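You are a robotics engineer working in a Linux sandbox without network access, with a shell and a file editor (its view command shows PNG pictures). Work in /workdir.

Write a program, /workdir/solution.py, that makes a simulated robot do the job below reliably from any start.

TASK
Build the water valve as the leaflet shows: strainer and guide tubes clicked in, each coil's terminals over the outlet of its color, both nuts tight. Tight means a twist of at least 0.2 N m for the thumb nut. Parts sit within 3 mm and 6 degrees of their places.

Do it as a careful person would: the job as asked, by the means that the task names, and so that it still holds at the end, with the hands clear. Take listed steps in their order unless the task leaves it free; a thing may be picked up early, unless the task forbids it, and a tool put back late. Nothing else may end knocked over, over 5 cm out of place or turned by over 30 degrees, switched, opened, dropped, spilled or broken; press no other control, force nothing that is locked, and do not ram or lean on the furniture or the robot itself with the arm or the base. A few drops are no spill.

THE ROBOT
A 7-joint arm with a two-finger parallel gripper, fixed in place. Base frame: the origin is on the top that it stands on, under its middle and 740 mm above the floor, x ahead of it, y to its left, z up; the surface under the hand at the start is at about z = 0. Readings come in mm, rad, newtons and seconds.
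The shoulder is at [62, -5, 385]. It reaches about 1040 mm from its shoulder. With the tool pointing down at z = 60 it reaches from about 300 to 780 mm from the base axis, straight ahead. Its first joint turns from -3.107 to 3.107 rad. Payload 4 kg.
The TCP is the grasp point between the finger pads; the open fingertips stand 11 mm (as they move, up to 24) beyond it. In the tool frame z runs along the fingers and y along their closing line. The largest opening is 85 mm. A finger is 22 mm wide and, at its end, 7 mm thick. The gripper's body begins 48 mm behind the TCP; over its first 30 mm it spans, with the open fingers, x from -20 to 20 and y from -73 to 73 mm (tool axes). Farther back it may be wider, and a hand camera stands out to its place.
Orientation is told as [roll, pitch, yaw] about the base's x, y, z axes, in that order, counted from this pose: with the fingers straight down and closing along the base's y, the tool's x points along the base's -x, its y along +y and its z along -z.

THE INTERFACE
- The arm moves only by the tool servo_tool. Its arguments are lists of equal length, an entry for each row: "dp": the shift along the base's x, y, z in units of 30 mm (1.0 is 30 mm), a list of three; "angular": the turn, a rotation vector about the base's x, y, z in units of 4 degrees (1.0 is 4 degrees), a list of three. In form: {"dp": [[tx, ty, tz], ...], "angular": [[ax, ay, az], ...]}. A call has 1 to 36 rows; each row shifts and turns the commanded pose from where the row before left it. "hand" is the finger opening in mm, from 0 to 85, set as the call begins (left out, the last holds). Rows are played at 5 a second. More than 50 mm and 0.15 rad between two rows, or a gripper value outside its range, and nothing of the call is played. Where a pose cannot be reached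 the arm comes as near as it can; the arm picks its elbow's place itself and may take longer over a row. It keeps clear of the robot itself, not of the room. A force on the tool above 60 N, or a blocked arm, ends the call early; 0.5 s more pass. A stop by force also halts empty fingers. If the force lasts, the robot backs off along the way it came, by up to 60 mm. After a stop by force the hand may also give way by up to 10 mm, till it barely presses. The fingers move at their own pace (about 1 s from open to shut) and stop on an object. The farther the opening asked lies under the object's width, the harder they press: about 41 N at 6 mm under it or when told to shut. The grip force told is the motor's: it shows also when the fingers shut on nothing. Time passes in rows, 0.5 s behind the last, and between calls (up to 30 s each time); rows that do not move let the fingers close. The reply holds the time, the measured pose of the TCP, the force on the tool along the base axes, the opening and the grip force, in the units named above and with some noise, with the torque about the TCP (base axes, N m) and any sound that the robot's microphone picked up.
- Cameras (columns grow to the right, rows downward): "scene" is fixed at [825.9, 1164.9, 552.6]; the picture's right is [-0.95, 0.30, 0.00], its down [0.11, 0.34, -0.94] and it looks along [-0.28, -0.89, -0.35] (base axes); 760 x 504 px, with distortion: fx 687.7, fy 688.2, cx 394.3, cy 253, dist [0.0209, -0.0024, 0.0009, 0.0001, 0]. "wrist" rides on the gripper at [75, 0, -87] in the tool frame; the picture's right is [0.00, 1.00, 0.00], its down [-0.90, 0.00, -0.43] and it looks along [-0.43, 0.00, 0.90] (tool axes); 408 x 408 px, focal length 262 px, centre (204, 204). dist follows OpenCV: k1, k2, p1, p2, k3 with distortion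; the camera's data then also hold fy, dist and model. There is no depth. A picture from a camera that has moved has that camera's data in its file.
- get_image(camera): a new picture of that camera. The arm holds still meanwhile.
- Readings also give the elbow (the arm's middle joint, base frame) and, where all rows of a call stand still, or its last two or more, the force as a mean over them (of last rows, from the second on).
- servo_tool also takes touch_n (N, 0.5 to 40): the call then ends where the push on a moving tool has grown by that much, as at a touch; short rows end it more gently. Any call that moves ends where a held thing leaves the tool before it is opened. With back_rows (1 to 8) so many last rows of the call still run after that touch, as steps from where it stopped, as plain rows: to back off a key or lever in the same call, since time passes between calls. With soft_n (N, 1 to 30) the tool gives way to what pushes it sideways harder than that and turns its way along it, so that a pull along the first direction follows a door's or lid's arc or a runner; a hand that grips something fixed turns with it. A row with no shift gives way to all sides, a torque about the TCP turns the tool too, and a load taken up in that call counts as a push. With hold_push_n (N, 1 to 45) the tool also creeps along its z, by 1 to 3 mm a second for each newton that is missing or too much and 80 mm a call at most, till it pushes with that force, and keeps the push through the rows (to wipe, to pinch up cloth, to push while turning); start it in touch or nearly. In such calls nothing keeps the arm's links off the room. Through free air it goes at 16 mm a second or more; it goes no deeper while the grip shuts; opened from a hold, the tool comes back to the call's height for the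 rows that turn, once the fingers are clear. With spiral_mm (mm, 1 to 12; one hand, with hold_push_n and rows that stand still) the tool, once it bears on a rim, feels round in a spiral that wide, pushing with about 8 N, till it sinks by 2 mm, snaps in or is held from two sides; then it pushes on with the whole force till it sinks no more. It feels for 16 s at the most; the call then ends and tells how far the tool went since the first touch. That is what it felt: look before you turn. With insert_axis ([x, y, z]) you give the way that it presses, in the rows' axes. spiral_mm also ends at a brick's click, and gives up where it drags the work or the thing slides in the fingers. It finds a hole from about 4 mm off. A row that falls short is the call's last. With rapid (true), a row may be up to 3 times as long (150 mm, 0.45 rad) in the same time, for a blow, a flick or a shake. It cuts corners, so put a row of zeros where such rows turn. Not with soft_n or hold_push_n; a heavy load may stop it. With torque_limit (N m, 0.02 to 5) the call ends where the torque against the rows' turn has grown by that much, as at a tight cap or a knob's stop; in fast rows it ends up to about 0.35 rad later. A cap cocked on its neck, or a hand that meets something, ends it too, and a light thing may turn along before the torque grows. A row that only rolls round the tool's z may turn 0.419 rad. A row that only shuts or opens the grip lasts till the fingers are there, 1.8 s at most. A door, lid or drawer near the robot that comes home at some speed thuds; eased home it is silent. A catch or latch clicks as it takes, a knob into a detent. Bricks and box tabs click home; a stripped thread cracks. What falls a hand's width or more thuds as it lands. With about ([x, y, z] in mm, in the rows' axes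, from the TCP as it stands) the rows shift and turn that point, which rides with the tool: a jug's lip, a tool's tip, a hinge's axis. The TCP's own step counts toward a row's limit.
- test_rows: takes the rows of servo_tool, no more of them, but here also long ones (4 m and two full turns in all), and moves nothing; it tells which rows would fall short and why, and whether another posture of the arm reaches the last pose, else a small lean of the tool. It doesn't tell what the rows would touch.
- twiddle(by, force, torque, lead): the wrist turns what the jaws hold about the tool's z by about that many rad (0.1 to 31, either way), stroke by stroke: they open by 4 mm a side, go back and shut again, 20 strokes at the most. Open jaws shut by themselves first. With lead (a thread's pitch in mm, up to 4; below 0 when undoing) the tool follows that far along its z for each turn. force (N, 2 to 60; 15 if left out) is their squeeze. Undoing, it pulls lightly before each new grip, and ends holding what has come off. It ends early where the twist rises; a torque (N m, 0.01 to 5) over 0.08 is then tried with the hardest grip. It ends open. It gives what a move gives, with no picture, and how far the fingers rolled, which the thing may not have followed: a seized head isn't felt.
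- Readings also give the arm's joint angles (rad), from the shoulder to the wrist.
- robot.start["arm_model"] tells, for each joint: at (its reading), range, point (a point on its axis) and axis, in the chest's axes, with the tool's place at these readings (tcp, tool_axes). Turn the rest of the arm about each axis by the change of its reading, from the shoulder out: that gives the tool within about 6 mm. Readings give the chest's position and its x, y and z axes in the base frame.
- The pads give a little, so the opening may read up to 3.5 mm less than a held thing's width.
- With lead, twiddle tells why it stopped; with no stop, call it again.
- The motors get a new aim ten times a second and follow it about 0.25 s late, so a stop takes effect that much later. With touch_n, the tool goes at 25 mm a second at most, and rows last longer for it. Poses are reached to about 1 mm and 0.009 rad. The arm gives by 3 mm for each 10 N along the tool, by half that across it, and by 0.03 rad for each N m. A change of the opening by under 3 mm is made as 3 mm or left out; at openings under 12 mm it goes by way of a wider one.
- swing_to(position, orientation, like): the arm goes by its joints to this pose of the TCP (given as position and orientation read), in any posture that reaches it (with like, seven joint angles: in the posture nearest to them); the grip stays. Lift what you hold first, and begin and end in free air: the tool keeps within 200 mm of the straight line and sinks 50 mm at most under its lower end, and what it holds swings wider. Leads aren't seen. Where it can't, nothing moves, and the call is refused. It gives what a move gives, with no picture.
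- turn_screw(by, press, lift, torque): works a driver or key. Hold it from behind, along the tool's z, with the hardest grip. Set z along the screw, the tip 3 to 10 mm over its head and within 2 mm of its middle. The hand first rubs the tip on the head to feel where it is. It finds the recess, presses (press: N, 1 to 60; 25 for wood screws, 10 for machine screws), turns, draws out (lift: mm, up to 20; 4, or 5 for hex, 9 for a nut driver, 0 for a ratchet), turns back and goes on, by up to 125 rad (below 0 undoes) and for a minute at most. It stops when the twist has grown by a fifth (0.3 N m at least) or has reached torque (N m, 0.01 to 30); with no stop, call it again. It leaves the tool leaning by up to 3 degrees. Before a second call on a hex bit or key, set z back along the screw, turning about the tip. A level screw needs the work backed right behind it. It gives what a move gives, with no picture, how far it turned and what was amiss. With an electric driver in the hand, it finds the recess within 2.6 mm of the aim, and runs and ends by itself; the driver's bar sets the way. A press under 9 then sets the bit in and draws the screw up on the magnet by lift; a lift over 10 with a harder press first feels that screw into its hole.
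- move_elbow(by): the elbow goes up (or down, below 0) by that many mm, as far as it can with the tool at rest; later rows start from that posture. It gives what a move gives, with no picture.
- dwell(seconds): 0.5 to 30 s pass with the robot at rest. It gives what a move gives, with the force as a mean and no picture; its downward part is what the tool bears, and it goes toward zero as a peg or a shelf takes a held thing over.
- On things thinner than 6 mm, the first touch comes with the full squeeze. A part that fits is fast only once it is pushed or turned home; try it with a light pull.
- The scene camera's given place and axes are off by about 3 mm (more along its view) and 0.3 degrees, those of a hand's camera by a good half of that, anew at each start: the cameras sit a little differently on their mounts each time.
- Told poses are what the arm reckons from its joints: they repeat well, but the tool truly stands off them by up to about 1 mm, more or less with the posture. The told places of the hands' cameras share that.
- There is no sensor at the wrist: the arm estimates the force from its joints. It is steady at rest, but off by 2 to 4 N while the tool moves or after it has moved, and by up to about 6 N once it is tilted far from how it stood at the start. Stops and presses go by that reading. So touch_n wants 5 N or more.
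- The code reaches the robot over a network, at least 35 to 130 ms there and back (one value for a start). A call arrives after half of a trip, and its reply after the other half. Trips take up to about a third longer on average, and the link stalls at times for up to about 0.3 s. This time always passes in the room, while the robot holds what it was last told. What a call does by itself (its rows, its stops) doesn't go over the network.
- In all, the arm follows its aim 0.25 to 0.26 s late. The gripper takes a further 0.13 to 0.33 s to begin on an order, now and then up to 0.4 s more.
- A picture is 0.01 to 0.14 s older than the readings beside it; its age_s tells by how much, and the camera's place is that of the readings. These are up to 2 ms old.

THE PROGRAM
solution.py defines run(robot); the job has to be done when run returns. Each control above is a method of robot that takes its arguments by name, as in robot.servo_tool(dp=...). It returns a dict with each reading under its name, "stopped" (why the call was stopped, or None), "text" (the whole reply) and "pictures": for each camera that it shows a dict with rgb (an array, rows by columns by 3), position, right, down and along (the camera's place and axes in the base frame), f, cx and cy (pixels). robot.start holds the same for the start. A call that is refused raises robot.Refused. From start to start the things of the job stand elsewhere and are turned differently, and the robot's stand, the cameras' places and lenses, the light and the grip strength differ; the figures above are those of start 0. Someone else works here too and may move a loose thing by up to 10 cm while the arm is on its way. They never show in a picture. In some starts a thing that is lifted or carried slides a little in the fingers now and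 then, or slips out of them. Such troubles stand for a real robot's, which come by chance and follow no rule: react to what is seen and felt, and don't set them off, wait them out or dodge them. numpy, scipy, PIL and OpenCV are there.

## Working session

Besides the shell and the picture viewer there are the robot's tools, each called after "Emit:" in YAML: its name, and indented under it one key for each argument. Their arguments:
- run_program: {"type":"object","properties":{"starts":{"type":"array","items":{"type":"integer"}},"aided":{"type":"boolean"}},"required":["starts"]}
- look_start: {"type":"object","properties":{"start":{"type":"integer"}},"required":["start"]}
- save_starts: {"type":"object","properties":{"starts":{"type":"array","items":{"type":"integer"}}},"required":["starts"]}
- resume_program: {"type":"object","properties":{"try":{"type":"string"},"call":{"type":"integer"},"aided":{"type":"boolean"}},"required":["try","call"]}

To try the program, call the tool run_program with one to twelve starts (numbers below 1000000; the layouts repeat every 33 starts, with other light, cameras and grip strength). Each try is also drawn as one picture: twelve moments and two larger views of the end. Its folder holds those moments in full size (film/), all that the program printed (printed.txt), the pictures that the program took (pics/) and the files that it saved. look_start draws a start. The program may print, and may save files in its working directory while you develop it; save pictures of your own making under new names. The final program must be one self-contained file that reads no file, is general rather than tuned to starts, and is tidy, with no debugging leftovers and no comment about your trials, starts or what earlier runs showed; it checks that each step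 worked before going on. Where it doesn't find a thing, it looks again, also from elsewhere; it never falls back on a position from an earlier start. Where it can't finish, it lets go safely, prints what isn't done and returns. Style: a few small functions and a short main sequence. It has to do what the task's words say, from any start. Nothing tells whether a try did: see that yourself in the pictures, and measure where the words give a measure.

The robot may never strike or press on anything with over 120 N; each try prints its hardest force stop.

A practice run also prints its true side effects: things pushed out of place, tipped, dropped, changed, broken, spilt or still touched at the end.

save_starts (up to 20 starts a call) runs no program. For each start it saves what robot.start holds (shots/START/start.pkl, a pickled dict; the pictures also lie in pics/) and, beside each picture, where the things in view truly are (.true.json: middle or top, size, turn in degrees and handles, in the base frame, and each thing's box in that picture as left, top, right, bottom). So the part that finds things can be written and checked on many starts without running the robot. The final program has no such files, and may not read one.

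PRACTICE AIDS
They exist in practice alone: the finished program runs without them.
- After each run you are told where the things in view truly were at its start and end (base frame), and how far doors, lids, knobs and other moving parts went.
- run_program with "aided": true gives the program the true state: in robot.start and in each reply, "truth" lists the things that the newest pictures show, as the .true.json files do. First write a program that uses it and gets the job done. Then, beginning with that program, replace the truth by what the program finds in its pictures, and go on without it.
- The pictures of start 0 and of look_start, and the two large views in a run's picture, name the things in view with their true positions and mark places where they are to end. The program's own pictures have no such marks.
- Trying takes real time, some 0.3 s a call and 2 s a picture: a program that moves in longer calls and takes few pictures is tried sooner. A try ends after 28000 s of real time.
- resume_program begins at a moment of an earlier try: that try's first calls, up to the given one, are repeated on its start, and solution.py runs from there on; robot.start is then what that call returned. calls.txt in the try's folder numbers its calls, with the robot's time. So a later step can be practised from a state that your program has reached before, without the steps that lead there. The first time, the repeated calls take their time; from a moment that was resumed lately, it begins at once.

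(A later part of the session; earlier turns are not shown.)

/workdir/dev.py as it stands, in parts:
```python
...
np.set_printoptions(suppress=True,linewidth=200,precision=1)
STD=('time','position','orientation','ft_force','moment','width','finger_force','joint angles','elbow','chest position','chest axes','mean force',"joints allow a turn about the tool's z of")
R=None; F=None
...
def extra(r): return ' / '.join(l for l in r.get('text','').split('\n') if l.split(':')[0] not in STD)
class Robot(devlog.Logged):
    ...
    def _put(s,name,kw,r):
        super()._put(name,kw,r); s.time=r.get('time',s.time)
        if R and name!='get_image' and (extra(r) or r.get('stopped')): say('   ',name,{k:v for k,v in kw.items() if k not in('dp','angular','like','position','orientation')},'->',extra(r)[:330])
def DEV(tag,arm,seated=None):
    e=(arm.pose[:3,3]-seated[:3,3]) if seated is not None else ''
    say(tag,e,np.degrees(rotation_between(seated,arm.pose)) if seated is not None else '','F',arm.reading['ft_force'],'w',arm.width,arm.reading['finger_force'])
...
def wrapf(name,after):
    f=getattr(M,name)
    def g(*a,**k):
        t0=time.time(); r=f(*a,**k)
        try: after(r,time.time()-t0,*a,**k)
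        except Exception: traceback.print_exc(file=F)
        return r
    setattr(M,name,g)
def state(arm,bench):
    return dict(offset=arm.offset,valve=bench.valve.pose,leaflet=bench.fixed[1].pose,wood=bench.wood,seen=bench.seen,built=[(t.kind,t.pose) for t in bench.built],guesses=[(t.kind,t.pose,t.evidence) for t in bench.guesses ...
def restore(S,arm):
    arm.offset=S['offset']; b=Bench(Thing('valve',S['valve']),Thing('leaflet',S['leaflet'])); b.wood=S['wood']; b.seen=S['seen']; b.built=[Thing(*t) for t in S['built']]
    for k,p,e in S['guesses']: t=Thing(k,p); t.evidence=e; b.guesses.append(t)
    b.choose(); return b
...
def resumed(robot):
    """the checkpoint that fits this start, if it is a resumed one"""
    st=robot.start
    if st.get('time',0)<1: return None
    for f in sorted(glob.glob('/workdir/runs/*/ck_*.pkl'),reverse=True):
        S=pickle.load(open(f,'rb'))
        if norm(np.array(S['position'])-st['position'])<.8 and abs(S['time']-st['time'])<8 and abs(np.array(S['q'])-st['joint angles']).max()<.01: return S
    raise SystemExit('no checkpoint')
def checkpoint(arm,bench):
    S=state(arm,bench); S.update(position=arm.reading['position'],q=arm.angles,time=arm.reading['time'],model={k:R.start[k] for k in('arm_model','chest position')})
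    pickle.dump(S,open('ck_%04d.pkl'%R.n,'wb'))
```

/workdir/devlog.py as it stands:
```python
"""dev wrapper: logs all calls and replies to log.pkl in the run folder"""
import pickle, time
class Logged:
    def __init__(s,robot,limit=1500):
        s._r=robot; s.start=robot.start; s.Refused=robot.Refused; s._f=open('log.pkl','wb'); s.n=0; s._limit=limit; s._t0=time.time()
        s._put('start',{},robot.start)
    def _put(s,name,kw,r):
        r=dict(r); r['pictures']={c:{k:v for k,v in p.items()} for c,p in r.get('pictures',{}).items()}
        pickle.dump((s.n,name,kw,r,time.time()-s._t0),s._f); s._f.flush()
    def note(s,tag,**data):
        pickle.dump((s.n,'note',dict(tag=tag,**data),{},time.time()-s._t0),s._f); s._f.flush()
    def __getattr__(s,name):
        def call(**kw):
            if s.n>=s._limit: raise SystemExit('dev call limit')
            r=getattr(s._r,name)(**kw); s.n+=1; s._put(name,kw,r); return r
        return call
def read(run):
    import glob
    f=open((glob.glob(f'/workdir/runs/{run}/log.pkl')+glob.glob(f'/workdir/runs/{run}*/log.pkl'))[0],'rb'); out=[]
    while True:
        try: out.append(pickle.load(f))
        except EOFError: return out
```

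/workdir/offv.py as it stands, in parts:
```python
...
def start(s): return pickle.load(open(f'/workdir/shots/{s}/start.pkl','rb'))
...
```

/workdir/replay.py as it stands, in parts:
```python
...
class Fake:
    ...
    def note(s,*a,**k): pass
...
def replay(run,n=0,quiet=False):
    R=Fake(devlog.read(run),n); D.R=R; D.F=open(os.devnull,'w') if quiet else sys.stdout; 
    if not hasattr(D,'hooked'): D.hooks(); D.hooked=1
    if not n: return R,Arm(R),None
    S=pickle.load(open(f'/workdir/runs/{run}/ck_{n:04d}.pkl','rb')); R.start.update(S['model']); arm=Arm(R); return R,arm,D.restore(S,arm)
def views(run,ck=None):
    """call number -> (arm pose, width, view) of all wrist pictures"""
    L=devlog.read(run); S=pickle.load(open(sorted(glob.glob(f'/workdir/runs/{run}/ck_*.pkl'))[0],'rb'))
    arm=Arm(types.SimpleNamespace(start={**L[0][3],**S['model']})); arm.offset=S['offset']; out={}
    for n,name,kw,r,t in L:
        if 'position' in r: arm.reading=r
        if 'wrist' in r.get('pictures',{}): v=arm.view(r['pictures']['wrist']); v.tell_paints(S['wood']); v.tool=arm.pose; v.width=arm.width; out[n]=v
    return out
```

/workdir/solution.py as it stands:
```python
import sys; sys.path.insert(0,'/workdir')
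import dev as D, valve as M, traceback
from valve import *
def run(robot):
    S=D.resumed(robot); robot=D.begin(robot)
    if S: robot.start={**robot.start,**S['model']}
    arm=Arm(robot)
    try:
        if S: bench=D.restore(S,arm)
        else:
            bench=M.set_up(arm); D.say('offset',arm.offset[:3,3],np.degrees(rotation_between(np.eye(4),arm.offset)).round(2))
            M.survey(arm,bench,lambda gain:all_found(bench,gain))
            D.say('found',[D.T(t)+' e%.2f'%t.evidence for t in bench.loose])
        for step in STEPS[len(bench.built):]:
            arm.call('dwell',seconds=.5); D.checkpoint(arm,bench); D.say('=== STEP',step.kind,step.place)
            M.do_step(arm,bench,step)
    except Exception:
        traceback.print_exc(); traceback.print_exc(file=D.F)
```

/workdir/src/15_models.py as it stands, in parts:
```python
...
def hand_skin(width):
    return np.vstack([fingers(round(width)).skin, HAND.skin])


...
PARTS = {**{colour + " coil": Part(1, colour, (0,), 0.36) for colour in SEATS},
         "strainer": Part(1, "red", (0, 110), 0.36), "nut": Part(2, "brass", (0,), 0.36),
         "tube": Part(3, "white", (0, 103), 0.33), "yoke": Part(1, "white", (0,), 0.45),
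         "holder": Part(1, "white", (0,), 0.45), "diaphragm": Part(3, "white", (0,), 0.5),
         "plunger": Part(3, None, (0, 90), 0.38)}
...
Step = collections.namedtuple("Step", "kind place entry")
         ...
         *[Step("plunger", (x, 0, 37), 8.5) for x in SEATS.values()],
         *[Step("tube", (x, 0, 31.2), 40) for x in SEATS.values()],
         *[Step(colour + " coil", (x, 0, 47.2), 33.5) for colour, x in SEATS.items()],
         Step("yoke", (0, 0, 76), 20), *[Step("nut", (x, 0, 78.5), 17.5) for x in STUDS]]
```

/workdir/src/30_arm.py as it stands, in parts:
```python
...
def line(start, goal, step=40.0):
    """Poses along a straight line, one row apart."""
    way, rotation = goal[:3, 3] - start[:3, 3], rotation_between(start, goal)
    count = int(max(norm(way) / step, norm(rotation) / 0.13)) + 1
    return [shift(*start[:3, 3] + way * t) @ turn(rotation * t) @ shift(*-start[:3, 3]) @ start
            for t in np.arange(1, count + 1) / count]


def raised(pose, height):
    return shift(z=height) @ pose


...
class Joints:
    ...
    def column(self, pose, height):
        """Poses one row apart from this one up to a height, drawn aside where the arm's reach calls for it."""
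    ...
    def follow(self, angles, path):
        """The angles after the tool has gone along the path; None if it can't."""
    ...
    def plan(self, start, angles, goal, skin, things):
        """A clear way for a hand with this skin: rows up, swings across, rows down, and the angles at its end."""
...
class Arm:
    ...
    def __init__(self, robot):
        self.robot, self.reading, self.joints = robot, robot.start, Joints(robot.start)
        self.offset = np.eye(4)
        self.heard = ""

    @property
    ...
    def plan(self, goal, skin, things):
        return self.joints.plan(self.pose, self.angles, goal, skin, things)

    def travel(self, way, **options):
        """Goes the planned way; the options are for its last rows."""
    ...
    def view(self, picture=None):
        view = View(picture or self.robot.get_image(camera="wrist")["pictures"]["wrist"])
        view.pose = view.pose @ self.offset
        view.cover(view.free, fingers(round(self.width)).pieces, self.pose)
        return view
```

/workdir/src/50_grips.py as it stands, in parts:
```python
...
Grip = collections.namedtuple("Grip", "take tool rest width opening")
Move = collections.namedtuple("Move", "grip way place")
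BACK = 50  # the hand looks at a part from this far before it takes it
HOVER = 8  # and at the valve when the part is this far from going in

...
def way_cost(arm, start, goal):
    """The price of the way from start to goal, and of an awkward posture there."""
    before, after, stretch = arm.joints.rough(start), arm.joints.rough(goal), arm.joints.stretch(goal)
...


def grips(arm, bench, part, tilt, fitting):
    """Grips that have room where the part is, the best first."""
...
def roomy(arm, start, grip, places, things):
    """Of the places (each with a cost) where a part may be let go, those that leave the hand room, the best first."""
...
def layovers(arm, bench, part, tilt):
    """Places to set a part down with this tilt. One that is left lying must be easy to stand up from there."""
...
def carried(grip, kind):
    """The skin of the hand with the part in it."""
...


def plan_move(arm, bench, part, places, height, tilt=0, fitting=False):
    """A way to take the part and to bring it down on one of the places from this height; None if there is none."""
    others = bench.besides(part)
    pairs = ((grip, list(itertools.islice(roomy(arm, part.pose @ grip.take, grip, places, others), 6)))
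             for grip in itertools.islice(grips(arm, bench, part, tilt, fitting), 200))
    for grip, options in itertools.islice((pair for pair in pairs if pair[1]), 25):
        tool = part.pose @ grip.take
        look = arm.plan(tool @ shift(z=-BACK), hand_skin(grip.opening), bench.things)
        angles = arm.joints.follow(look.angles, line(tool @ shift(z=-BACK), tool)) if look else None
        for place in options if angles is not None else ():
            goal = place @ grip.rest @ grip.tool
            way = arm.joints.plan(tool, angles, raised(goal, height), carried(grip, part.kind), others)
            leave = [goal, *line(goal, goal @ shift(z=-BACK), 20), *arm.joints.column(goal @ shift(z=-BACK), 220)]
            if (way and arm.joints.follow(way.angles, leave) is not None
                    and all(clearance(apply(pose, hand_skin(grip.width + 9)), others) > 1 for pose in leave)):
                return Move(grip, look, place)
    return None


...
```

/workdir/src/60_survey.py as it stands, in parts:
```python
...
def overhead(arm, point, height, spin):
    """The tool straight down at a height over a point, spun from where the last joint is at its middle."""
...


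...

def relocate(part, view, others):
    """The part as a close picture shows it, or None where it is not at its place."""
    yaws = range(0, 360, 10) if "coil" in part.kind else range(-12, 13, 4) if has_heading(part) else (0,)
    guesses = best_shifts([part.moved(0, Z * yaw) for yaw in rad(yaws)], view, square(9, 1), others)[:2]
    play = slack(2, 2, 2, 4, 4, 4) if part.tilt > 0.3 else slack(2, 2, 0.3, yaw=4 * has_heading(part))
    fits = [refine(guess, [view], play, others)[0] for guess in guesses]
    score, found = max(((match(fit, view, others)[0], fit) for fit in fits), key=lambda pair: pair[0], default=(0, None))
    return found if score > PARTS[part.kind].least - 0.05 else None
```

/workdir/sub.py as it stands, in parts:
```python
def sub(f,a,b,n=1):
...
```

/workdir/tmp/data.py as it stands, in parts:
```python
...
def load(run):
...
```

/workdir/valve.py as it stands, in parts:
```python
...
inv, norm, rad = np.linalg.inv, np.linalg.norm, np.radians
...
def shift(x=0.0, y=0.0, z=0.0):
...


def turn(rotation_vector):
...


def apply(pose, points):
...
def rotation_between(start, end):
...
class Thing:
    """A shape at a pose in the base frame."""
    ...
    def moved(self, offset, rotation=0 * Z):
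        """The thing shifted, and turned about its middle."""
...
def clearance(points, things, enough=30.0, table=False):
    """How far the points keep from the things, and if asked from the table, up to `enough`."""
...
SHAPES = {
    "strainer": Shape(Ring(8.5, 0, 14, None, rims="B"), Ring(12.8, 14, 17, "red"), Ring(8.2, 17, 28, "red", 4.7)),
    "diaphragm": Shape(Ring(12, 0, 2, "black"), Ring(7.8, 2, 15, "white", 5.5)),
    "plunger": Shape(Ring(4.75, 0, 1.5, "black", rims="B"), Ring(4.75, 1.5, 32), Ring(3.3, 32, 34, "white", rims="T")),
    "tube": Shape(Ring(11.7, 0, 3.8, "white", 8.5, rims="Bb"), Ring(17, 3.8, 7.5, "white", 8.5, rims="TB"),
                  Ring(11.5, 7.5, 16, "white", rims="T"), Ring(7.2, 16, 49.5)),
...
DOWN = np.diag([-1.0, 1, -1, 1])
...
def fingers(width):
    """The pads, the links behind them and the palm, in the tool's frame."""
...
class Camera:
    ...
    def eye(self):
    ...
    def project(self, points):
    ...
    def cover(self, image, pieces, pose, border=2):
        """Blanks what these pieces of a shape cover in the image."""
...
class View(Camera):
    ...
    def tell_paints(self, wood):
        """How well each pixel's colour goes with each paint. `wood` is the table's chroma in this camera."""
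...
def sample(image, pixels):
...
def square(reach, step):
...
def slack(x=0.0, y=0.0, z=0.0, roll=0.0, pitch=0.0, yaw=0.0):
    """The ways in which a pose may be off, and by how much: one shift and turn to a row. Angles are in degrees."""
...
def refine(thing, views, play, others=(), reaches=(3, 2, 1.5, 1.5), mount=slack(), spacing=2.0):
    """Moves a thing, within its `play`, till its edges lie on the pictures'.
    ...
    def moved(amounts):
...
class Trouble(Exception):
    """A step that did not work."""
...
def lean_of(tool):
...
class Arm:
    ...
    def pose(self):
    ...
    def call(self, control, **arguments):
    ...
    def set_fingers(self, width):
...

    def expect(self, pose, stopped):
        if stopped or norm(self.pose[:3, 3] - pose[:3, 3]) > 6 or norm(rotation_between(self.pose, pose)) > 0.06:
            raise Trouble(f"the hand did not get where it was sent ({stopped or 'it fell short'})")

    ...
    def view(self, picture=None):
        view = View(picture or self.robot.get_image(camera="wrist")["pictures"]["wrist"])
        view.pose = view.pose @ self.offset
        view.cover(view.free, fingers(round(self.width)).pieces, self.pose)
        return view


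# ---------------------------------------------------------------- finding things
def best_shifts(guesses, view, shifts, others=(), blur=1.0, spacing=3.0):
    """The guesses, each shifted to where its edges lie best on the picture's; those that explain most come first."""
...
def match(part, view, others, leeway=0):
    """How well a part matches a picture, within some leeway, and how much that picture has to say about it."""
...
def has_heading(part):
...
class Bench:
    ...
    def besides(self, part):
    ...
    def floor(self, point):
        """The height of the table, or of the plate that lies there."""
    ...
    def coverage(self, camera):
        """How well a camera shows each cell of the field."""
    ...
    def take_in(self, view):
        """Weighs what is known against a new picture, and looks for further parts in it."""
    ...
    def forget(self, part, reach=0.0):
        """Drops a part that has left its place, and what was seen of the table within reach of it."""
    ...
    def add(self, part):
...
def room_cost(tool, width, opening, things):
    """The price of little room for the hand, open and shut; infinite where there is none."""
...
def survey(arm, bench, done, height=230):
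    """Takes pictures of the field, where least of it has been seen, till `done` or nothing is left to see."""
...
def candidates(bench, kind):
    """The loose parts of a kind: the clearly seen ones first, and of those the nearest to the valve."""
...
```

```bash
cd /workdir; cat sub.py; cat tmp/t7b.py; cat > tmp/e1.py <<'E'
from sub import sub
sub('src/15_models.py','Step("tube", (x, 0, 31.2), 40)','Step("tube", (x, 0, 32.4), 39)')
sub('src/15_models.py','(x, 0, 47.2), 33.5)','(x, 0, 48.3), 34)')
# planning: the carry is planned anew once the part is held
sub('src/50_grips.py','Move = collections.namedtuple("Move", "grip way place")','Move = collections.namedtuple("Move", "grip way places")')
s=open('src/50_grips.py').read()
i=s.index('def plan_move(')
s=s[:i]+'''def plan_carry(arm, start, angles, kind, grip, places, height, things):
    """The first of the places that the held part can be brought down on from this height, and the way there."""
    for place in places:
        goal = place @ grip.rest @ grip.tool
        way = arm.joints.plan(start, angles, raised(goal, height), carried(grip, kind), things)
        leave = [goal, *line(goal, goal @ shift(z=-BACK), 20), *arm.joints.column(goal @ shift(z=-BACK), 220)]
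        if (way and arm.joints.follow(way.angles, leave) is not None
                and all(clearance(apply(pose, hand_skin(grip.width + 9)), things) > 1 for pose in leave)):
            return place, way
    return None


def plan_move(arm, bench, part, places, height, tilt=0, fitting=False):
    """A way to take the part and to bring it down on one of the places from this height; None if there is none."""
    others = bench.besides(part)
    pairs = ((grip, list(itertools.islice(roomy(arm, part.pose @ grip.take, grip, places, others), 6)))
             for grip in itertools.islice(grips(arm, bench, part, tilt, fitting), 200))
    for grip, options in itertools.islice((pair for pair in pairs if pair[1]), 25):
        tool = part.pose @ grip.take
        look = arm.plan(tool @ shift(z=-BACK), hand_skin(grip.opening), bench.things)
        angles = arm.joints.follow(look.angles, line(tool @ shift(z=-BACK), tool)) if look else None
        if angles is not None and plan_carry(arm, tool, angles, part.kind, grip, options, height, others):
            return Move(grip, look, places)
    return None


def plan_fitting(arm, bench, part, step):
    """A move that takes the part straight into the valve, or None."""
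    turns = (0,) if "coil" in part.kind else (0, 180) if part.kind == "yoke" else range(0, 360, 15)
    places = [(bench.valve.pose @ shift(*step.place) @ turn(Z * yaw), 0) for yaw in rad(turns)]
    return plan_move(arm, bench, part, places, step.entry + HOVER, fitting=True) if part.tilt < 0.2 else None


def plan_layover(arm, bench, part):
    """A move that sets the part down on a clear spot, as nearly upright as it can, or None."""
    moves = (plan_move(arm, bench, part, list(layovers(arm, bench, part, tilt)), HOVER, tilt)
             for tilt in PARTS[part.kind].tilts if rad(tilt) < part.tilt + 0.3)
    return next(filter(None, moves), None)
'''
s=s.replace('HOVER = 8  # and at the valve when the part is this far from going in','HOVER = 14  # and at the part when it is this far from touching down')
open('src/50_grips.py','w').write(s)
s=open('src/60_survey.py').read()
i=s.index('def relocate(')
s=s[:i]+'''def look_down(arm, bench, point, distance=180):
    """A picture from straight above a point."""
    tools = [overhead(arm, point, 0, spin) @ turn(Y * lean) for spin in np.arange(-2.75, 2.8, 0.5) for lean in (0, 0.25, 0.5)]
    tools = [shift(*point + Z * distance - apply(tool, arm.eye)) @ tool for tool in tools]
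    tools = sorted(filter(arm.joints.within_reach, tools), key=lambda tool: way_cost(arm, arm.pose, tool))
    arm.travel(next(filter(None, (arm.plan(tool, hand_skin(arm.width), bench.things) for tool in tools)), None))
    return arm.view()


def relocate(part, view, others, yaws=range(-12, 13, 4)):
    """The part as a close picture shows it, or None where it is not at its place."""
    guesses = [part.moved(0, Z * yaw) for yaw in rad(yaws if has_heading(part) else [0])]
    play = slack(2, 2, 2, 4, 4, 4) if part.tilt > 0.3 else slack(2, 2, 0.3, yaw=4 * has_heading(part))
    fits = [refine(guess, [view], play, others)[0] for guess in best_shifts(guesses, view, square(9, 1), others)[:2]]
    score, found = max(((match(fit, view, others)[0], fit) for fit in fits), key=lambda pair: pair[0], default=(0, None))
    return found if score > PARTS[part.kind].least - 0.05 else None
'''
open('src/60_survey.py','w').write(s)
sub('src/30_arm.py','''        self.offset = np.eye(4)
        self.heard = ""
''','''        self.eye = apply(inv(self.pose), robot.start["pictures"]["wrist"]["position"])
        self.offset, self.wood = np.eye(4), None
        self.heard, self.load = "", None
''')
E
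python3 tmp/e1.py; grep -n "wood\|tell_paints" src/*.py
```

```text
def sub(f,a,b,n=1):
    s=open(f).read(); assert s.count(a)>=1,(f,a); assert n!=1 or s.count(a)==1,(f,'not unique',a); open(f,'w').write(s.replace(a,b))
from offv import *
import time,sys; sys.path.insert(0,'tmp')
from t7 import world,set_arm
SW=[]
from why import why
def WHY(arm,b,part,step):
    if len(sys.argv)<3: return ''
    turns=(0,) if 'coil' in part.kind else (0,180) if part.kind=='yoke' else range(0,360,15)
    print(s,part.kind,apply(inv(b.valve.pose),part.middle).round(),'q',arm.angles.round(2),'\n  fit',why(arm,b,part,[(b.valve.pose@shift(*step.place)@turn(Z*y),0) for y in rad(turns)],step.entry+HOVER,fitting=True),'\n  lay',why(arm,b,part,list(layovers(arm,b,part,0)),15),flush=True)
    return ' STOP'
def do(arm,b,part,m,h):
    tool=part.pose@m.grip.take; q=arm.joints.follow(m.way.angles,line(m.way.sink[-1],tool))
    goal=m.place@m.grip.rest@m.grip.tool
    way=arm.joints.plan(tool,q,raised(goal,h),carried(m.grip,part.kind),b.besides(part)); end=goal@shift(z=-BACK)
    SW.extend([(len(m.way.swings),abs(m.way.angles-arm.angles).max()),(len(way.swings),abs(way.angles-q).max())])
    set_arm(arm,end,arm.joints.follow(way.angles,line(way.sink[-1],goal)+line(goal,end)))
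S=list(map(int,sys.argv[1].split(','))) if ',' in sys.argv[1] else range(int(sys.argv[1]),33,2)
for s in S:
    b=world(s); arm=Arm(types.SimpleNamespace(start=start(s))); out=[]; T0=time.time(); q3=0
    for step in STEPS:
        c=[p for p in b.loose if p.kind==step.kind]
        if not c: continue
        part=min(c,key=lambda p:norm(p.middle-b.valve.middle)); o=''
        for k in range(4):
            t0=time.time(); m=plan_fitting(arm,b,part,step); how='d'
            if m is None: m=plan_layover(arm,b,part); how='S' 
            if m is None: o+=' FAIL(r%.0f t%.0f q3=%.1f)'%(norm(part.middle[:2]-(60,0)),np.degrees(part.tilt),arm.angles[2]); o+=WHY(arm,b,part,step); break
            g=m.grip
            if how=='S' and g.rest[2,2]<.9: how='R'
            if how!='d' or lean_of(g.tool)>.01 or time.time()-t0>4: o+=' %s%s%.0f/%.0f'%(how,'*'*(g.width>25 and step.kind in('tube','strainer')),np.degrees(lean_of(part.pose@g.take)),np.degrees(lean_of(g.rest@g.tool)))+('(%.0fs)'%(time.time()-t0) if time.time()-t0>4 else '')
            do(arm,b,part,m,step.entry+HOVER if how=='d' else 15); q3=max(q3,abs(arm.angles[2]))
            if how=='d': break
            part.pose=m.place@g.rest
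        if o: out.append(step.kind[:4]+o)
        if 'STOP' in o: break
        b.loose.remove(part); b.built.append(Thing(step.kind,b.valve.pose@shift(*step.place)))
    n,dq=np.sum(SW,0); SW.clear(); print(s,'%.0fs sw %.0fs'%(time.time()-T0,n*.8+2.85*dq),'|'.join(out),flush=True)
src/20_vision.py:69:    def tell_paints(self, wood):
src/20_vision.py:70:        """How well each pixel's colour goes with each paint. `wood` is the table's chroma in this camera."""
src/20_vision.py:71:        red, blue = (self.chroma - wood).transpose(2, 0, 1)
src/30_arm.py:146:        self.offset, self.wood = np.eye(4), None
src/40_find.py:106:        self.wood = None
src/40_find.py:169:        view.tell_paints(self.wood)
src/60_survey.py:36:    bench.wood = np.median(np.vstack([sample(view.chroma, view.project(floor[bench.coverage(view) > 0.5])) for view in views]), 0)
src/70_work.py:9:    view.tell_paints(bench.wood)
```

```bash
cd /workdir; cat > tmp/e2.py <<'E'
from sub import sub
sub('src/40_find.py','        self.wood = None\n','')
sub('src/40_find.py','        view.tell_paints(self.wood)\n','')
sub('src/60_survey.py','''    bench.wood = np.median(np.vstack([sample(view.chroma, view.project(floor[bench.coverage(view) > 0.5])) for view in views]), 0)
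    for view in views:
''','''    arm.wood = np.median(np.vstack([sample(view.chroma, view.project(floor[bench.coverage(view) > 0.5])) for view in views]), 0)
    for view in views:
        view.tell_paints(arm.wood)
''')
sub('src/30_arm.py','''        view.cover(view.free, fingers(round(self.width)).pieces, self.pose)
''','''        view.cover(view.free, fingers(round(self.width)).pieces, self.pose)
        if self.wood is not None:
            view.tell_paints(self.wood)
''')
sub('src/30_arm.py','''    def expect(self''','''    def press(self, force, **options):
        """Pushes straight down with this force, and takes the push off again."""
        self.play([self.pose] * 6, hold_push_n=force, insert_axis=[0, 0, -1], **options)
        for _ in range(3):
            if self.reading["ft_force"][2] > 6:
                self.move(raised(self.pose, 0.25 * self.reading["ft_force"][2]))

    def expect(self''')
sub('dev.py',"wood=bench.wood","wood=arm.wood")
sub('dev.py',"b.wood=S['wood']","arm.wood=S['wood']")
sub('dev.py',"""'mean force',"joints allow a turn about the tool's z of")""","""'mean force',"joints allow a turn about the tool's z of")""")
sub('dev.py',"extra(r)[:330]","extra(r).split('; the commanded')[0][:400]")
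E
python3 tmp/e2.py; cat > src/70_work.py <<'E'


# ---------------------------------------------------------------- handling parts

def check_place(bench, part, view, **options):
    """Sets a part's pose right by a close picture. True if the part is there and has hardly moved."""
    found = relocate(part, view, bench.besides(part), **options)
    bench.forget(part, 0 if found else 160)
    same = found and norm(found.middle - part.middle) < 6 and norm(rotation_between(part.pose, found.pose)) < 0.25
    if found:
        part.pose = found.pose
        bench.add(part)
    else:
        print(f"the {part.kind} is not where it was seen")
    bench.take_in(view)
    return same


def approach(arm, bench, part, move):
    """Goes to the part and looks at it closely. True if it lies as the move was planned for."""
    arm.travel(move.way, hand=move.grip.opening)
    return (check_place(bench, part, arm.view(), **{"yaws": [0]} if "coil" in part.kind else {})
            and room_cost(part.pose @ move.grip.take, move.grip.width, move.grip.opening, bench.besides(part)) < np.inf)


def take(arm, bench, part, grip):
    """Closes the fingers on the part, and notes the grip as it came out."""
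    goal = part.pose @ grip.take
    arm.move(goal @ shift(z=12 - BACK))
    if arm.move(goal, touch_n=8):
        arm.move(raised(arm.pose, 1.5))
    arm.set_fingers(max(grip.width - 6, 0))
    bench.forget(part)
    off = inv(goal) @ arm.pose
    arm.load = part.kind, grip._replace(
        tool=grip.tool @ shift(off[0, 3], 0, off[2, 3]) @ turn(Y * rotation_between(np.eye(4), off)[1]))
    if arm.reading["finger_force"] < 2 or arm.width > grip.width + 2:
        raise Trouble(f"the fingers did not close on the {part.kind}")


def let_go(arm):
    arm.set_fingers(arm.load[1].width + 9)
    arm.load = None
    arm.move(arm.pose @ shift(z=-BACK))


def carry(arm, bench, places, height):
    """Takes the held part to the best of the places, and stays this high over it. Gives that place."""
    options = itertools.islice(roomy(arm, arm.pose, arm.load[1], places, bench.things), 12)
    place, way = plan_carry(arm, arm.pose, arm.angles, *arm.load, options, height, bench.things) or (None, None)
    arm.travel(way)
    return place


def sight(arm, bench):
    """Learns from a picture how the part now sits in the fingers. Gives the picture and the part."""
    (kind, grip), view = arm.load, arm.view()
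    axes = np.kron(np.eye(2), arm.pose[:3, :3].T)
    part = Thing(kind, arm.pose @ inv(grip.tool))
    part = refine(part, [view], slack(0.7, 0.3, 0.3, 0.3, 0.5, 0.5 * has_heading(part)) @ axes, bench.things)[0]
    arm.load = kind, grip._replace(tool=inv(part.pose) @ arm.pose)
    return view, part


def set_down(arm, bench, places):
    place = carry(arm, bench, places, HOVER)
    sight(arm, bench)
    kind, grip = arm.load
    goal = place @ grip.rest @ grip.tool
    arm.move(raised(goal, -3), touch_n=6)
    bench.add(Thing(kind, shift(*arm.pose[:2, 3] - goal[:2, 3]) @ place @ grip.rest))
    let_go(arm)


def seat(arm, kind, goal):
    """Lowers the held part into its place. True if it went home."""
    arm.heard = ""
    arm.move(raised(goal, -1), touch_n=7)
    DEV("lowered", arm, goal)
    clicks = kind in ("strainer", "tube")
    if arm.pose[2, 3] - goal[2, 3] > (7 if clicks else 2.5):
        arm.press(10, spiral_mm=2.5)
        DEV("spiral", arm, goal)
    for options in ({}, {"spiral_mm": 2.5}, {}) if clicks else ():
        if "snap" not in arm.heard:
            arm.press(45, **options)
            DEV("pressed", arm, goal)
    return "snap" in arm.heard if clicks else arm.pose[2, 3] - goal[2, 3] < 2.5


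def screw_on(arm, goal):
    arm.move(raised(goal, -1), touch_n=7)
    DEV("lowered", arm, goal)
    for _ in range(6):
        arm.call("twiddle", by=31, force=20, torque=0.3, lead=1)
        DEV("twiddled", arm, goal)
        if arm.reading["stopped"] or "rose" in arm.reading["text"] or "tight" in arm.reading["text"]:
            break
    return True


def fit(arm, bench, step, places):
    """Puts the held part into the valve and lets go of it."""
    place = carry(arm, bench, places, step.entry + HOVER)
    for _ in range(3):
        view, part = sight(arm, bench)
        valve = refine(bench.valve, [view], slack(1.5, 1.5, 1, 0.2, 0.2, 0.3), [part, *bench.built, *bench.loose])[0]
        DEV("valve %s" % (valve.pose - bench.valve.pose)[:3, 3], arm)
        goal = valve.pose @ inv(bench.valve.pose) @ place @ arm.load[1].tool
        arm.move(raised(goal, step.entry + 3))
        if screw_on(arm, goal) if step.kind == "nut" else seat(arm, step.kind, goal):
            let_go(arm)
            return Thing(step.kind, place)
        arm.move(raised(goal, step.entry + HOVER))
    raise Trouble(f"the {step.kind} does not go home")


def inspect(arm, bench, part):
    """Looks whether a part sits where it was put."""
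    view = look_down(arm, bench, part.middle) if "coil" in part.kind else arm.view()
    found = relocate(part, view, bench.things)
    bench.built.append(part)


def do_step(arm, bench, step):
    for _ in range(8):
        parts = candidates(bench, step.kind)
        if not parts:
            survey(arm, bench, lambda gain: gain < 3 or candidates(bench, step.kind))
            continue
        part = parts[0]
        if "coil" in part.kind:
            check_place(bench, part, look_down(arm, bench, part.middle), yaws=range(0, 360, 4))
            if part not in bench.loose:
                continue
        fitting = plan_fitting(arm, bench, part, step)
        move = fitting or plan_layover(arm, bench, part)
        if not move:
            raise Trouble(f"there is no way to take the {part.kind}")
        if approach(arm, bench, part, move):
            take(arm, bench, part, move.grip)
            if fitting:
                return inspect(arm, bench, fit(arm, bench, step, move.places))
            set_down(arm, bench, move.places)
    raise Trouble(f"the {step.kind} could not be fitted")
E
cat > devhooks.py <<'E'
from valve import *
def install(D):
    say,T,R=D.say,D.T,D.R
    def reloc(r,dt,part,view,others,**k):
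        R.note('relocate',kind=part.kind,before=part.pose,after=None if r is None else r.pose,cam=view.pose)
        say('relocate',T(part),'->',None if r is None else '%s %s score %.2f'%((r.middle-part.middle).round(1),np.degrees(rotation_between(part.pose,r.pose)).round(0),match(r,view,others)[0]))
    D.wrapf('relocate',reloc)
    def plan(r,dt,arm,bench,part,places,height,tilt=0,fitting=False):
        g=r and r.grip
        say('plan',T(part),'fit' if fitting else 'tilt%d'%tilt,'%.0fs'%dt,g and 'lean %.0f/%.0f w%.0f/%.0f tcp%s'%(np.degrees(lean_of(part.pose@g.take)),np.degrees(lean_of(g.rest@g.tool)),g.width,g.opening,g.tool[:3,3].round(0)))
    D.wrapf('plan_move',plan)
    def take(r,dt,arm,bench,part,grip): say('took',part.kind,'w',arm.width,'f',arm.reading['finger_force'],'off',(inv(part.pose@grip.take)@arm.pose)[:3,3].round(1))
    D.wrapf('take',take)
    f=D.M.sight
    def sight(arm,bench):
        kind,g=arm.load; view,part=f(arm,bench); tool=arm.load[1].tool
        R.note('show',things=[(kind,part.pose)])
        say('sight',kind,'moved(tool axes)',(apply(inv(tool),SHAPES[kind].middle)-apply(inv(g.tool),SHAPES[kind].middle)).round(1),np.degrees(rotation_between(inv(g.tool),inv(tool))).round(1),'w',arm.width,'score %.2f'%match(part,view,bench.things)[0])
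        return view,part
    D.M.sight=sight
E
./build.sh; python3 -c "import valve"
```

```text
(no output)
```

Emit:
resume_program:
  try: "013_start0"
  call: 181

```text
start 0: the program crashed; ended at 354 s after 0 calls; force stops 0; side effects: none; picture: runs/014_start0/film.png
truly, at the start (base frame, mm): diaphragm middle [486.0, 93.0, 8.0], turned -96.0 degrees; valve plunger middle [392.0, 190.0, 17.0], turned -34.0 degrees; blue coil middle [414.0, -177.0, 14.0], turned 140.0 degrees; diaphragm middle [762.0, 233.0, 8.0], turned 114.0 degrees; valve plunger middle [585.0, 11.0, 17.0], turned -168.0 degrees; green coil middle [262.0, -48.0, 14.0], turned 143.0 degrees; diaphragm middle [342.0, 199.0, 8.0], turned 69.0 degrees; valve plunger middle [593.0, 297.0, 17.0], turned 1.0 degrees; brown coil middle [364.0, -413.0, 14.0], turned -120.0 degrees; coil yoke middle [215.0, -207.0, 7.0], turned 75.0 degrees; guide tube middle [367.0, 119.0, 12.0], turned -122.0 degrees; guide tube middle [734.0, 63.0, 12.0], turned 141.0 degrees; guide tube middle [576.0, 232.0, 12.0], turned -17.0 degrees; thumb nut middle [313.0, -275.0, 9.0], turned -61.0 degrees; thumb nut middle [185.0, -359.0, 9.0], turned 85.0 degrees; inlet strainer middle [309.0, 29.0, 14.0], turned -166.0 degrees
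truly, at the end (base frame, mm): valve plunger middle [386.0, -32.0, 54.0], turned -63.0 degrees; blue coil middle [414.0, -177.0, 14.0], turned 140.0 degrees; diaphragm middle [353.0, -65.0, 38.0], turned 122.0 degrees; green coil middle [262.0, -48.0, 14.0], turned 143.0 degrees; diaphragm middle [386.0, -32.0, 38.0], turned 37.0 degrees; valve plunger middle [353.0, -64.0, 54.0], turned -29.0 degrees; brown coil middle [364.0, -413.0, 14.0], turned -120.0 degrees; coil yoke middle [215.0, -207.0, 7.0], turned 75.0 degrees; guide tube middle [418.0, 1.0, 58.0], turned 96.0 degrees; guide tube middle [734.0, 63.0, 12.0], turned 141.0 degrees; guide tube middle [576.0, 232.0, 12.0], turned -17.0 degrees; thumb nut middle [313.0, -275.0, 9.0], turned -61.0 degrees; thumb nut middle [185.0, -359.0, 9.0], turned 85.0 degrees; inlet strainer middle [422.0, -69.0, 37.0], turned 177.0 degrees; plunger holder middle [605.0, 131.0, 8.0], turned -135.0 degrees; leaflet middle [586.0, -232.0, 133.0], turned -135.0 degrees
no checkpoint
```

```bash
cd /workdir; sed -n '146,149p;178,184p' runs/013_start0/calls.txt; cat runs/014_start0/printed.txt | tail -5; python3 - <<'E'
import pickle,devlog
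S=pickle.load(open('runs/013_start0/ck_0034.pkl','rb')); print(S['position'],S['time'],S['q'])
for n,name,kw,r,t in devlog.read('013_start0'):
    if name!='note' and (n<3 or 31<=n<=35): print(n,name,r.get('time'),r.get('position'),r.get('joint angles'),list(r.get('pictures',{})))
E
wc -l src/70_work.py; tail -5 src/70_work.py
```

```text
146 273.6 s get_image
147 274.7 s dwell
148 275.8 s dwell
149 279.0 s servo_tool
178 353.7 s servo_tool
179 354.7 s servo_tool
180 354.7 s get_image
181 355.8 s dwell
182 357.9 s servo_tool
183 360.8 s swing_to
184 363.6 s swing_to
no checkpoint
[418.8, 2.1, 121.8] 355.8 [-0.01   0.628 -0.016  2.15   0.021  0.361  0.26 ]
0 start 274.7 [353.3, -64.8, 126.6] [-0.229, 0.562, -0.005, 2.334, -0.002, 0.248, 0.227] []
1 dwell 275.8 [353.3, -64.8, 126.6] [-0.229, 0.562, -0.005, 2.334, -0.002, 0.248, 0.227] []
2 servo_tool 279.0 [352.5, -64.8, 260.0] [-0.234, 0.199, -0.009, 2.182, -0.003, 0.761, 0.227] []
31 servo_tool 353.7 [420.1, 0.7, 75.1] [-0.009, 0.756, -0.009, 2.157, 0.023, 0.229, 0.264] []
32 servo_tool 354.7 [418.8, 2.3, 122.2] [-0.01, 0.627, -0.016, 2.152, 0.021, 0.361, 0.26] []
33 get_image None None None ['wrist']
34 dwell 355.8 [418.8, 2.1, 121.8] [-0.01, 0.628, -0.016, 2.15, 0.021, 0.361, 0.26] []
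35 servo_tool 357.9 [419.1, 1.9, 200.8] [-0.019, 0.435, -0.026, 2.091, 0.017, 0.614, 0.264] []
145 src/70_work.py
            take(arm, bench, part, move.grip)
            if fitting:
                return inspect(arm, bench, fit(arm, bench, step, move.places))
            set_down(arm, bench, move.places)
    raise Trouble(f"the {step.kind} could not be fitted")
```

```bash
cd /workdir; python3 - <<'E'
from sub import sub
s=open('dev.py').read()
i=s.index("    for f in sorted(glob.glob('/workdir/runs/*/ck_*.pkl'),reverse=True):"); j=s.index('def checkpoint')
s=s[:i]+'''    C=[(norm(np.array(S['position'])-st['position'])+abs(S['time']-st['time'])/8+100*abs(np.array(S['q'])-st['joint angles']).max(),f,S) for f in glob.glob('/workdir/runs/*/ck_*.pkl') for S in [pickle.load(open(f,'rb'))]]
    d,f,S=min(C,key=lambda c:c[0]); print('checkpoint',f[14:],round(d,1))
    if d>12: raise SystemExit('no checkpoint')
    return S
def with_model(st,S):
    pose=shift(*st['position'])@turn(Rotation.from_euler('xyz',st['orientation']).as_rotvec())@DOWN
    return {**st,**S['model'],'pictures':{'wrist':{'position':apply(pose,S.get('eye',(75,0,-87)))}}}
'''+s[j:]
s=s.replace("dict(offset=arm.offset,","dict(offset=arm.offset,eye=arm.eye,")
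open('dev.py','w').write(s)
sub('solution.py',"robot.start={**robot.start,**S['model']}","robot.start=D.with_model(robot.start,S)")
sub('replay.py',"R.start.update(S['model']); arm","R.start=D.with_model(R.start,S); arm")
sub('replay.py',"start={**L[0][3],**S['model']}","start=D.with_model(L[0][3],S)")
E
python3 -c "import dev,replay"
```

```text
(no output)
```

Emit:
resume_program:
  try: "013_start0"
  call: 181

```text
start 0: the program ran to its end; ended at 620 s after 162 calls; force stops 0; side effects: none; picture: runs/015_start0/film.png
truly, at the start (base frame, mm): diaphragm middle [486.0, 93.0, 8.0], turned -96.0 degrees; valve plunger middle [392.0, 190.0, 17.0], turned -34.0 degrees; blue coil middle [414.0, -177.0, 14.0], turned 140.0 degrees; diaphragm middle [762.0, 233.0, 8.0], turned 114.0 degrees; valve plunger middle [585.0, 11.0, 17.0], turned -168.0 degrees; green coil middle [262.0, -48.0, 14.0], turned 143.0 degrees; diaphragm middle [342.0, 199.0, 8.0], turned 69.0 degrees; valve plunger middle [593.0, 297.0, 17.0], turned 1.0 degrees; brown coil middle [364.0, -413.0, 14.0], turned -120.0 degrees; coil yoke middle [215.0, -207.0, 7.0], turned 75.0 degrees; guide tube middle [367.0, 119.0, 12.0], turned -122.0 degrees; guide tube middle [734.0, 63.0, 12.0], turned 141.0 degrees; guide tube middle [576.0, 232.0, 12.0], turned -17.0 degrees; thumb nut middle [313.0, -275.0, 9.0], turned -61.0 degrees; thumb nut middle [185.0, -359.0, 9.0], turned 85.0 degrees; inlet strainer middle [309.0, 29.0, 14.0], turned -166.0 degrees
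truly, at the end (base frame, mm): blue coil middle [416.0, 3.0, 62.0], turned -129.0 degrees; green coil middle [383.0, -29.0, 62.0], turned -135.0 degrees; brown coil middle [350.0, -62.0, 62.0], turned -134.0 degrees; coil yoke middle [214.0, -207.0, 7.0], turned 76.0 degrees; guide tube middle [418.0, 1.0, 58.0], turned 96.0 degrees; guide tube middle [353.0, -64.0, 58.0], turned 106.0 degrees; guide tube middle [385.0, -32.0, 58.0], turned -44.0 degrees; thumb nut middle [313.0, -275.0, 9.0], turned -61.0 degrees; thumb nut middle [185.0, -359.0, 9.0], turned 85.0 degrees; inlet strainer middle [422.0, -69.0, 37.0], turned 177.0 degrees; leaflet middle [587.0, -233.0, 133.0], turned -135.0 degrees
checkpoint 013_start0/ck_0034.pkl 7.0
Traceback (most recent call last):
  File "solution.py", line 16, in run
    M.do_step(arm,bench,step)
    ~~~~~~~~~^^^^^^^^^^^^^^^^
  File "/workdir/valve.py", line 1335, in do_step
    return inspect(arm, bench, fit(arm, bench, step, move.places))
                               ~~~^^^^^^^^^^^^^^^^^^^^^^^^^^^^^^^
  File "/workdir/valve.py", line 1296, in fit
    place = carry(arm, bench, places, step.entry + HOVER)
  File "/workdir/valve.py", line 1243, in carry
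    arm.travel(way)
    ~~~~~~~~~~^^^^^
  File "/workdir/valve.py", line 713, in travel
    self.expect(way.rise[-1], self.play(way.rise))
    ~~~~~~~~~~~^^^^^^^^^^^^^^^^^^^^^^^^^^^^^^^^^^^
  File "/workdir/valve.py", line 703, in expect
    raise Trouble(f"the hand did not get where it was sent ({stopped or 'it fell short'})")
valve.Trouble: the hand did not get where it was sent (stopped in row 4: the held thing left the tool; the commanded pose is now the measured one)
```

```bash
cd /workdir; cat > tmp/d.sh <<'E'
#!/bin/bash
grep -v '^ \|^Trace' /workdir/runs/$1/dev.txt | cut -c1-${2:-230}
E
chmod +x tmp/d.sh; tmp/d.sh 015_start0
```

```text
[1 355s] === STEP tube (0.0, 0, 32.4)
[1 355s] plan tube[577. 232.  13.] t103 tilt0 1s lean 48/55 w14/32 tcp[ 0. 17. 42.]
[6 365s] relocate tube[577. 232.  13.] t103 -> [-0.9  0.8 -1.4] [-1.  0. -1.] score 0.48
[9 370s] took tube w 14.8 f 40.6 off [ 0.7 -0.4  0. ]
[14 381s] sight tube moved(tool axes) [-0.1 -0.2  0.1] [ 0.1 -0.1  0. ] w 14.8 score 0.42
[15 383s]     servo_tool {'touch_n': 6} -> stopped in row 1: the force on the tool changed by as much as was asked
[17 385s] plan tube[492. 201.  25.] t0 fit 1s lean 0/0 w14/32 tcp[ 0.  0. 42.]
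[21 392s] relocate tube[492. 201.  25.] t0 -> [-0.   1.3  0. ] [0. 0. 0.] score 0.59
[24 397s] took tube w 14.8 f 25.2 off [-0.3  0.6  0.7]
[28 402s] sight tube moved(tool axes) [-0.6 -0.1 -0.1] [0.1 0.  0. ] w 14.8 score 0.75
[28 402s] valve [-0.2 -0.2  0.3]   F [-0.3, -1.4, 0.9] w 14.8 24.5
[30 406s]     servo_tool {'touch_n': 7} -> stopped in row 2: the force on the tool changed by as much as was asked
[30 406s] lowered [0.  0.5 1.8] [-0.4 -0.3 -0.4] F [1.0, -2.3, 0.1] w 14.8 25.0
[31 408s]     servo_tool {'hold_push_n': 45, 'insert_axis': [0, 0, -1]} -> heard: snap
[33 409s] pressed [ 0.5  0.3 -1.2] [-0.1 -0.7 -0.5] F [1.3, -2.7, 6.0] w 14.8 25.9
[36 412s] relocate tube[386. -32.  57.] t0 -> [-0.6  0.3  0. ] [0. 0. 0.] score 0.50
[37 413s] === STEP tube (46.0, 0, 32.4)
[37 413s] plan tube[733.  63.  13.] t103 tilt0 1s None
[37 413s] plan tube[733.  63.  13.] t103 tilt103 0s lean 2/2 w14/32 tcp[ 0. 20. 33.]
[41 421s] relocate tube[733.  63.  13.] t103 -> [0.7 0.2 0.7] [ 0. -0.  3.] score 0.60
[44 426s] took tube w 15.1 f 24.6 off [-0.2  0.2 -0.1]
[48 433s] sight tube moved(tool axes) [ 0.6 -0.1  0.1] [ 0.  -0.1 -0. ] w 14.8 score 0.40
[49 435s]     servo_tool {'touch_n': 6} -> stopped in row 1: the force on the tool changed by as much as was asked
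[51 437s] plan tube[492. 201.  13.] t103 tilt0 1s lean 48/55 w14/32 tcp[ 0. 17. 42.]
[56 446s] relocate tube[492. 201.  13.] t103 -> [ 1.2  0.3 -0. ] [ 1.  2. -0.] score 0.68
[59 451s] took tube w 14.8 f 40.8 off [ 0.6  0.1 -0. ]
[64 464s] sight tube moved(tool axes) [-0.5 -0.2 -0.1] [-0.  -0.3 -0. ] w 14.8 score 0.45
[67 467s] plan tube[492. 201.  25.] t0 fit 1s lean 0/0 w14/32 tcp[ 0.  0. 42.]
[72 476s] relocate tube[492. 201.  25.] t0 -> [-0.6  1.1  0.1] [0. 0. 0.] score 0.54
[75 480s] took tube w 14.8 f 25.4 off [-0.2 -0.2  0. ]
[79 486s] sight tube moved(tool axes) [-0.9 -0.1 -0. ] [ 0.  -0.4  0. ] w 14.8 score 0.71
[79 486s] valve [-0.   0.1  0.4]   F [1.0, -1.2, 0.5] w 14.8 25.5
[81 490s]     servo_tool {'touch_n': 7} -> stopped in row 2: the force on the tool changed by as much as was asked
[81 490s] lowered [0.3 0.  1.3] [0.1 0.2 0.2] F [0.7, -1.7, 1.9] w 14.8 25.6
[82 492s]     servo_tool {'hold_push_n': 45, 'insert_axis': [0, 0, -1]} -> heard: snap
[84 493s] pressed [ 0.8 -0.5 -2.4] [ 0.1 -0.1  0.2] F [1.1, -1.5, 6.0] w 14.8 25.6
[87 496s] relocate tube[353. -65.  57.] t0 -> [-0.6 -0.3 -0. ] [0. 0. 0.] score 0.54
[88 497s] === STEP blue coil (-46.0, 0, 48.3)
[92 500s] relocate blue coil[ 412. -180.   14.] t0 -> [-0.2 -0.4 -0.1] [  0.   0. 111.] score 0.79
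[92 500s] plan blue coil[ 411. -181.   14.] t0 fit 0s lean 0/0 w30/48 tcp[ 0.  0. 38.]
[95 505s] relocate blue coil[ 411. -181.   14.] t0 -> [-0.1 -0.  -0. ] [ 0.  0. -0.] score 0.69
[98 510s] took blue coil w 30.0 f 35.6 off [0.1 0.3 0.3]
[102 516s] sight blue coil moved(tool axes) [-0.5 -0.4 -0.1] [-0.1  0.5 -0. ] w 29.7 score 0.63
[102 516s] valve [ 0.  -0.1  0.5]   F [0.6, -0.2, 0.2] w 29.7 34.1
[104 519s] lowered [ 0.1 -0.2 -0.2] [-0.1  0.  -0.2] F [0.5, -0.7, 1.8] w 29.7 34.9
[109 523s] relocate blue coil[418.   0.  62.] t0 -> [ 0.4  0.  -0. ] [0. 0. 6.] score 0.68
[110 524s] === STEP green coil (0.0, 0, 48.3)
[113 530s] relocate green coil[260. -51.  14.] t0 -> [-0.  -0.4  0. ] [  0.   0. 156.] score 0.70
[113 530s] plan green coil[260. -51.  14.] t0 fit 0s lean 10/10 w30/48 tcp[-3.  0. 40.]
[117 537s] relocate green coil[260. -51.  14.] t0 -> [-0.3  0.1 -0.1] [0. 0. 0.] score 0.65
[120 544s] took green coil w 30.0 f 35.6 off [ 0.6  0.3 -0.2]
[124 563s] sight green coil moved(tool axes) [-0.3  0.5  0.2] [-0.1 -0.1  0.2] w 30.0 score 0.54
[124 563s] valve [-0.   0.1 -0.4]   F [0.1, -0.9, 1.0] w 30.0 35.6
[126 566s] lowered [ 0.5 -0.1  0.7] [ 0.   0.1 -0. ] F [1.4, -1.6, 2.7] w 30.0 35.3
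[131 571s] relocate green coil[386. -32.  62.] t0 -> [ 0.1  0.3 -0. ] [0. 0. 1.] score 0.65
[132 572s] === STEP brown coil (46.0, 0, 48.3)
[136 580s] relocate brown coil[ 366. -417.   14.] t0 -> [0.2 1.5 0. ] [  0.   0. 126.] score 0.55
[136 580s] plan brown coil[ 366. -416.   14.] t0 fit 0s lean 0/0 w30/48 tcp[ 0.  0. 38.]
[140 586s] relocate brown coil[ 366. -416.   14.] t0 -> [-0.1 -0.4 -0.1] [ 0.  0. -0.] score 0.67
[143 591s] took brown coil w 30.0 f 35.2 off [ 0.1  0.  -0.1]
[147 599s] sight brown coil moved(tool axes) [-0.3  0.5  0. ] [ 0.1  0.1 -0. ] w 30.0 score 0.70
[147 599s] valve [-0.4 -0.1  0.4]   F [-0.2, -3.1, 1.3] w 30.0 34.8
[149 602s] lowered [ 0.3  0.1 -0.8] [-0.3  0.3 -0. ] F [1.6, -1.0, 2.2] w 30.0 35.3
[154 606s] relocate brown coil[353. -65.  62.] t0 -> [-0.2 -0.  -0.1] [0. 0. 1.] score 0.61
[155 608s] === STEP yoke (0, 0, 76)
[155 608s] plan yoke[ 216. -208.    7.] t0 fit 1s lean 0/0 w29/47 tcp[ 0.  0. 28.]
[158 613s] relocate yoke[ 216. -208.    7.] t0 -> [-0.6 -0.7  0.2] [ 0.  0. -0.] score 0.66
[161 618s] took yoke w 30.0 f 40.2 off [ 0.1  0.2 -0. ]
[162 620s]     servo_tool {} -> stopped in row 4: the held thing left the tool
valve.Trouble: the hand did not get where it was sent (stopped in row 4: the held thing left the tool; the commanded pose is now the measured one)
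```

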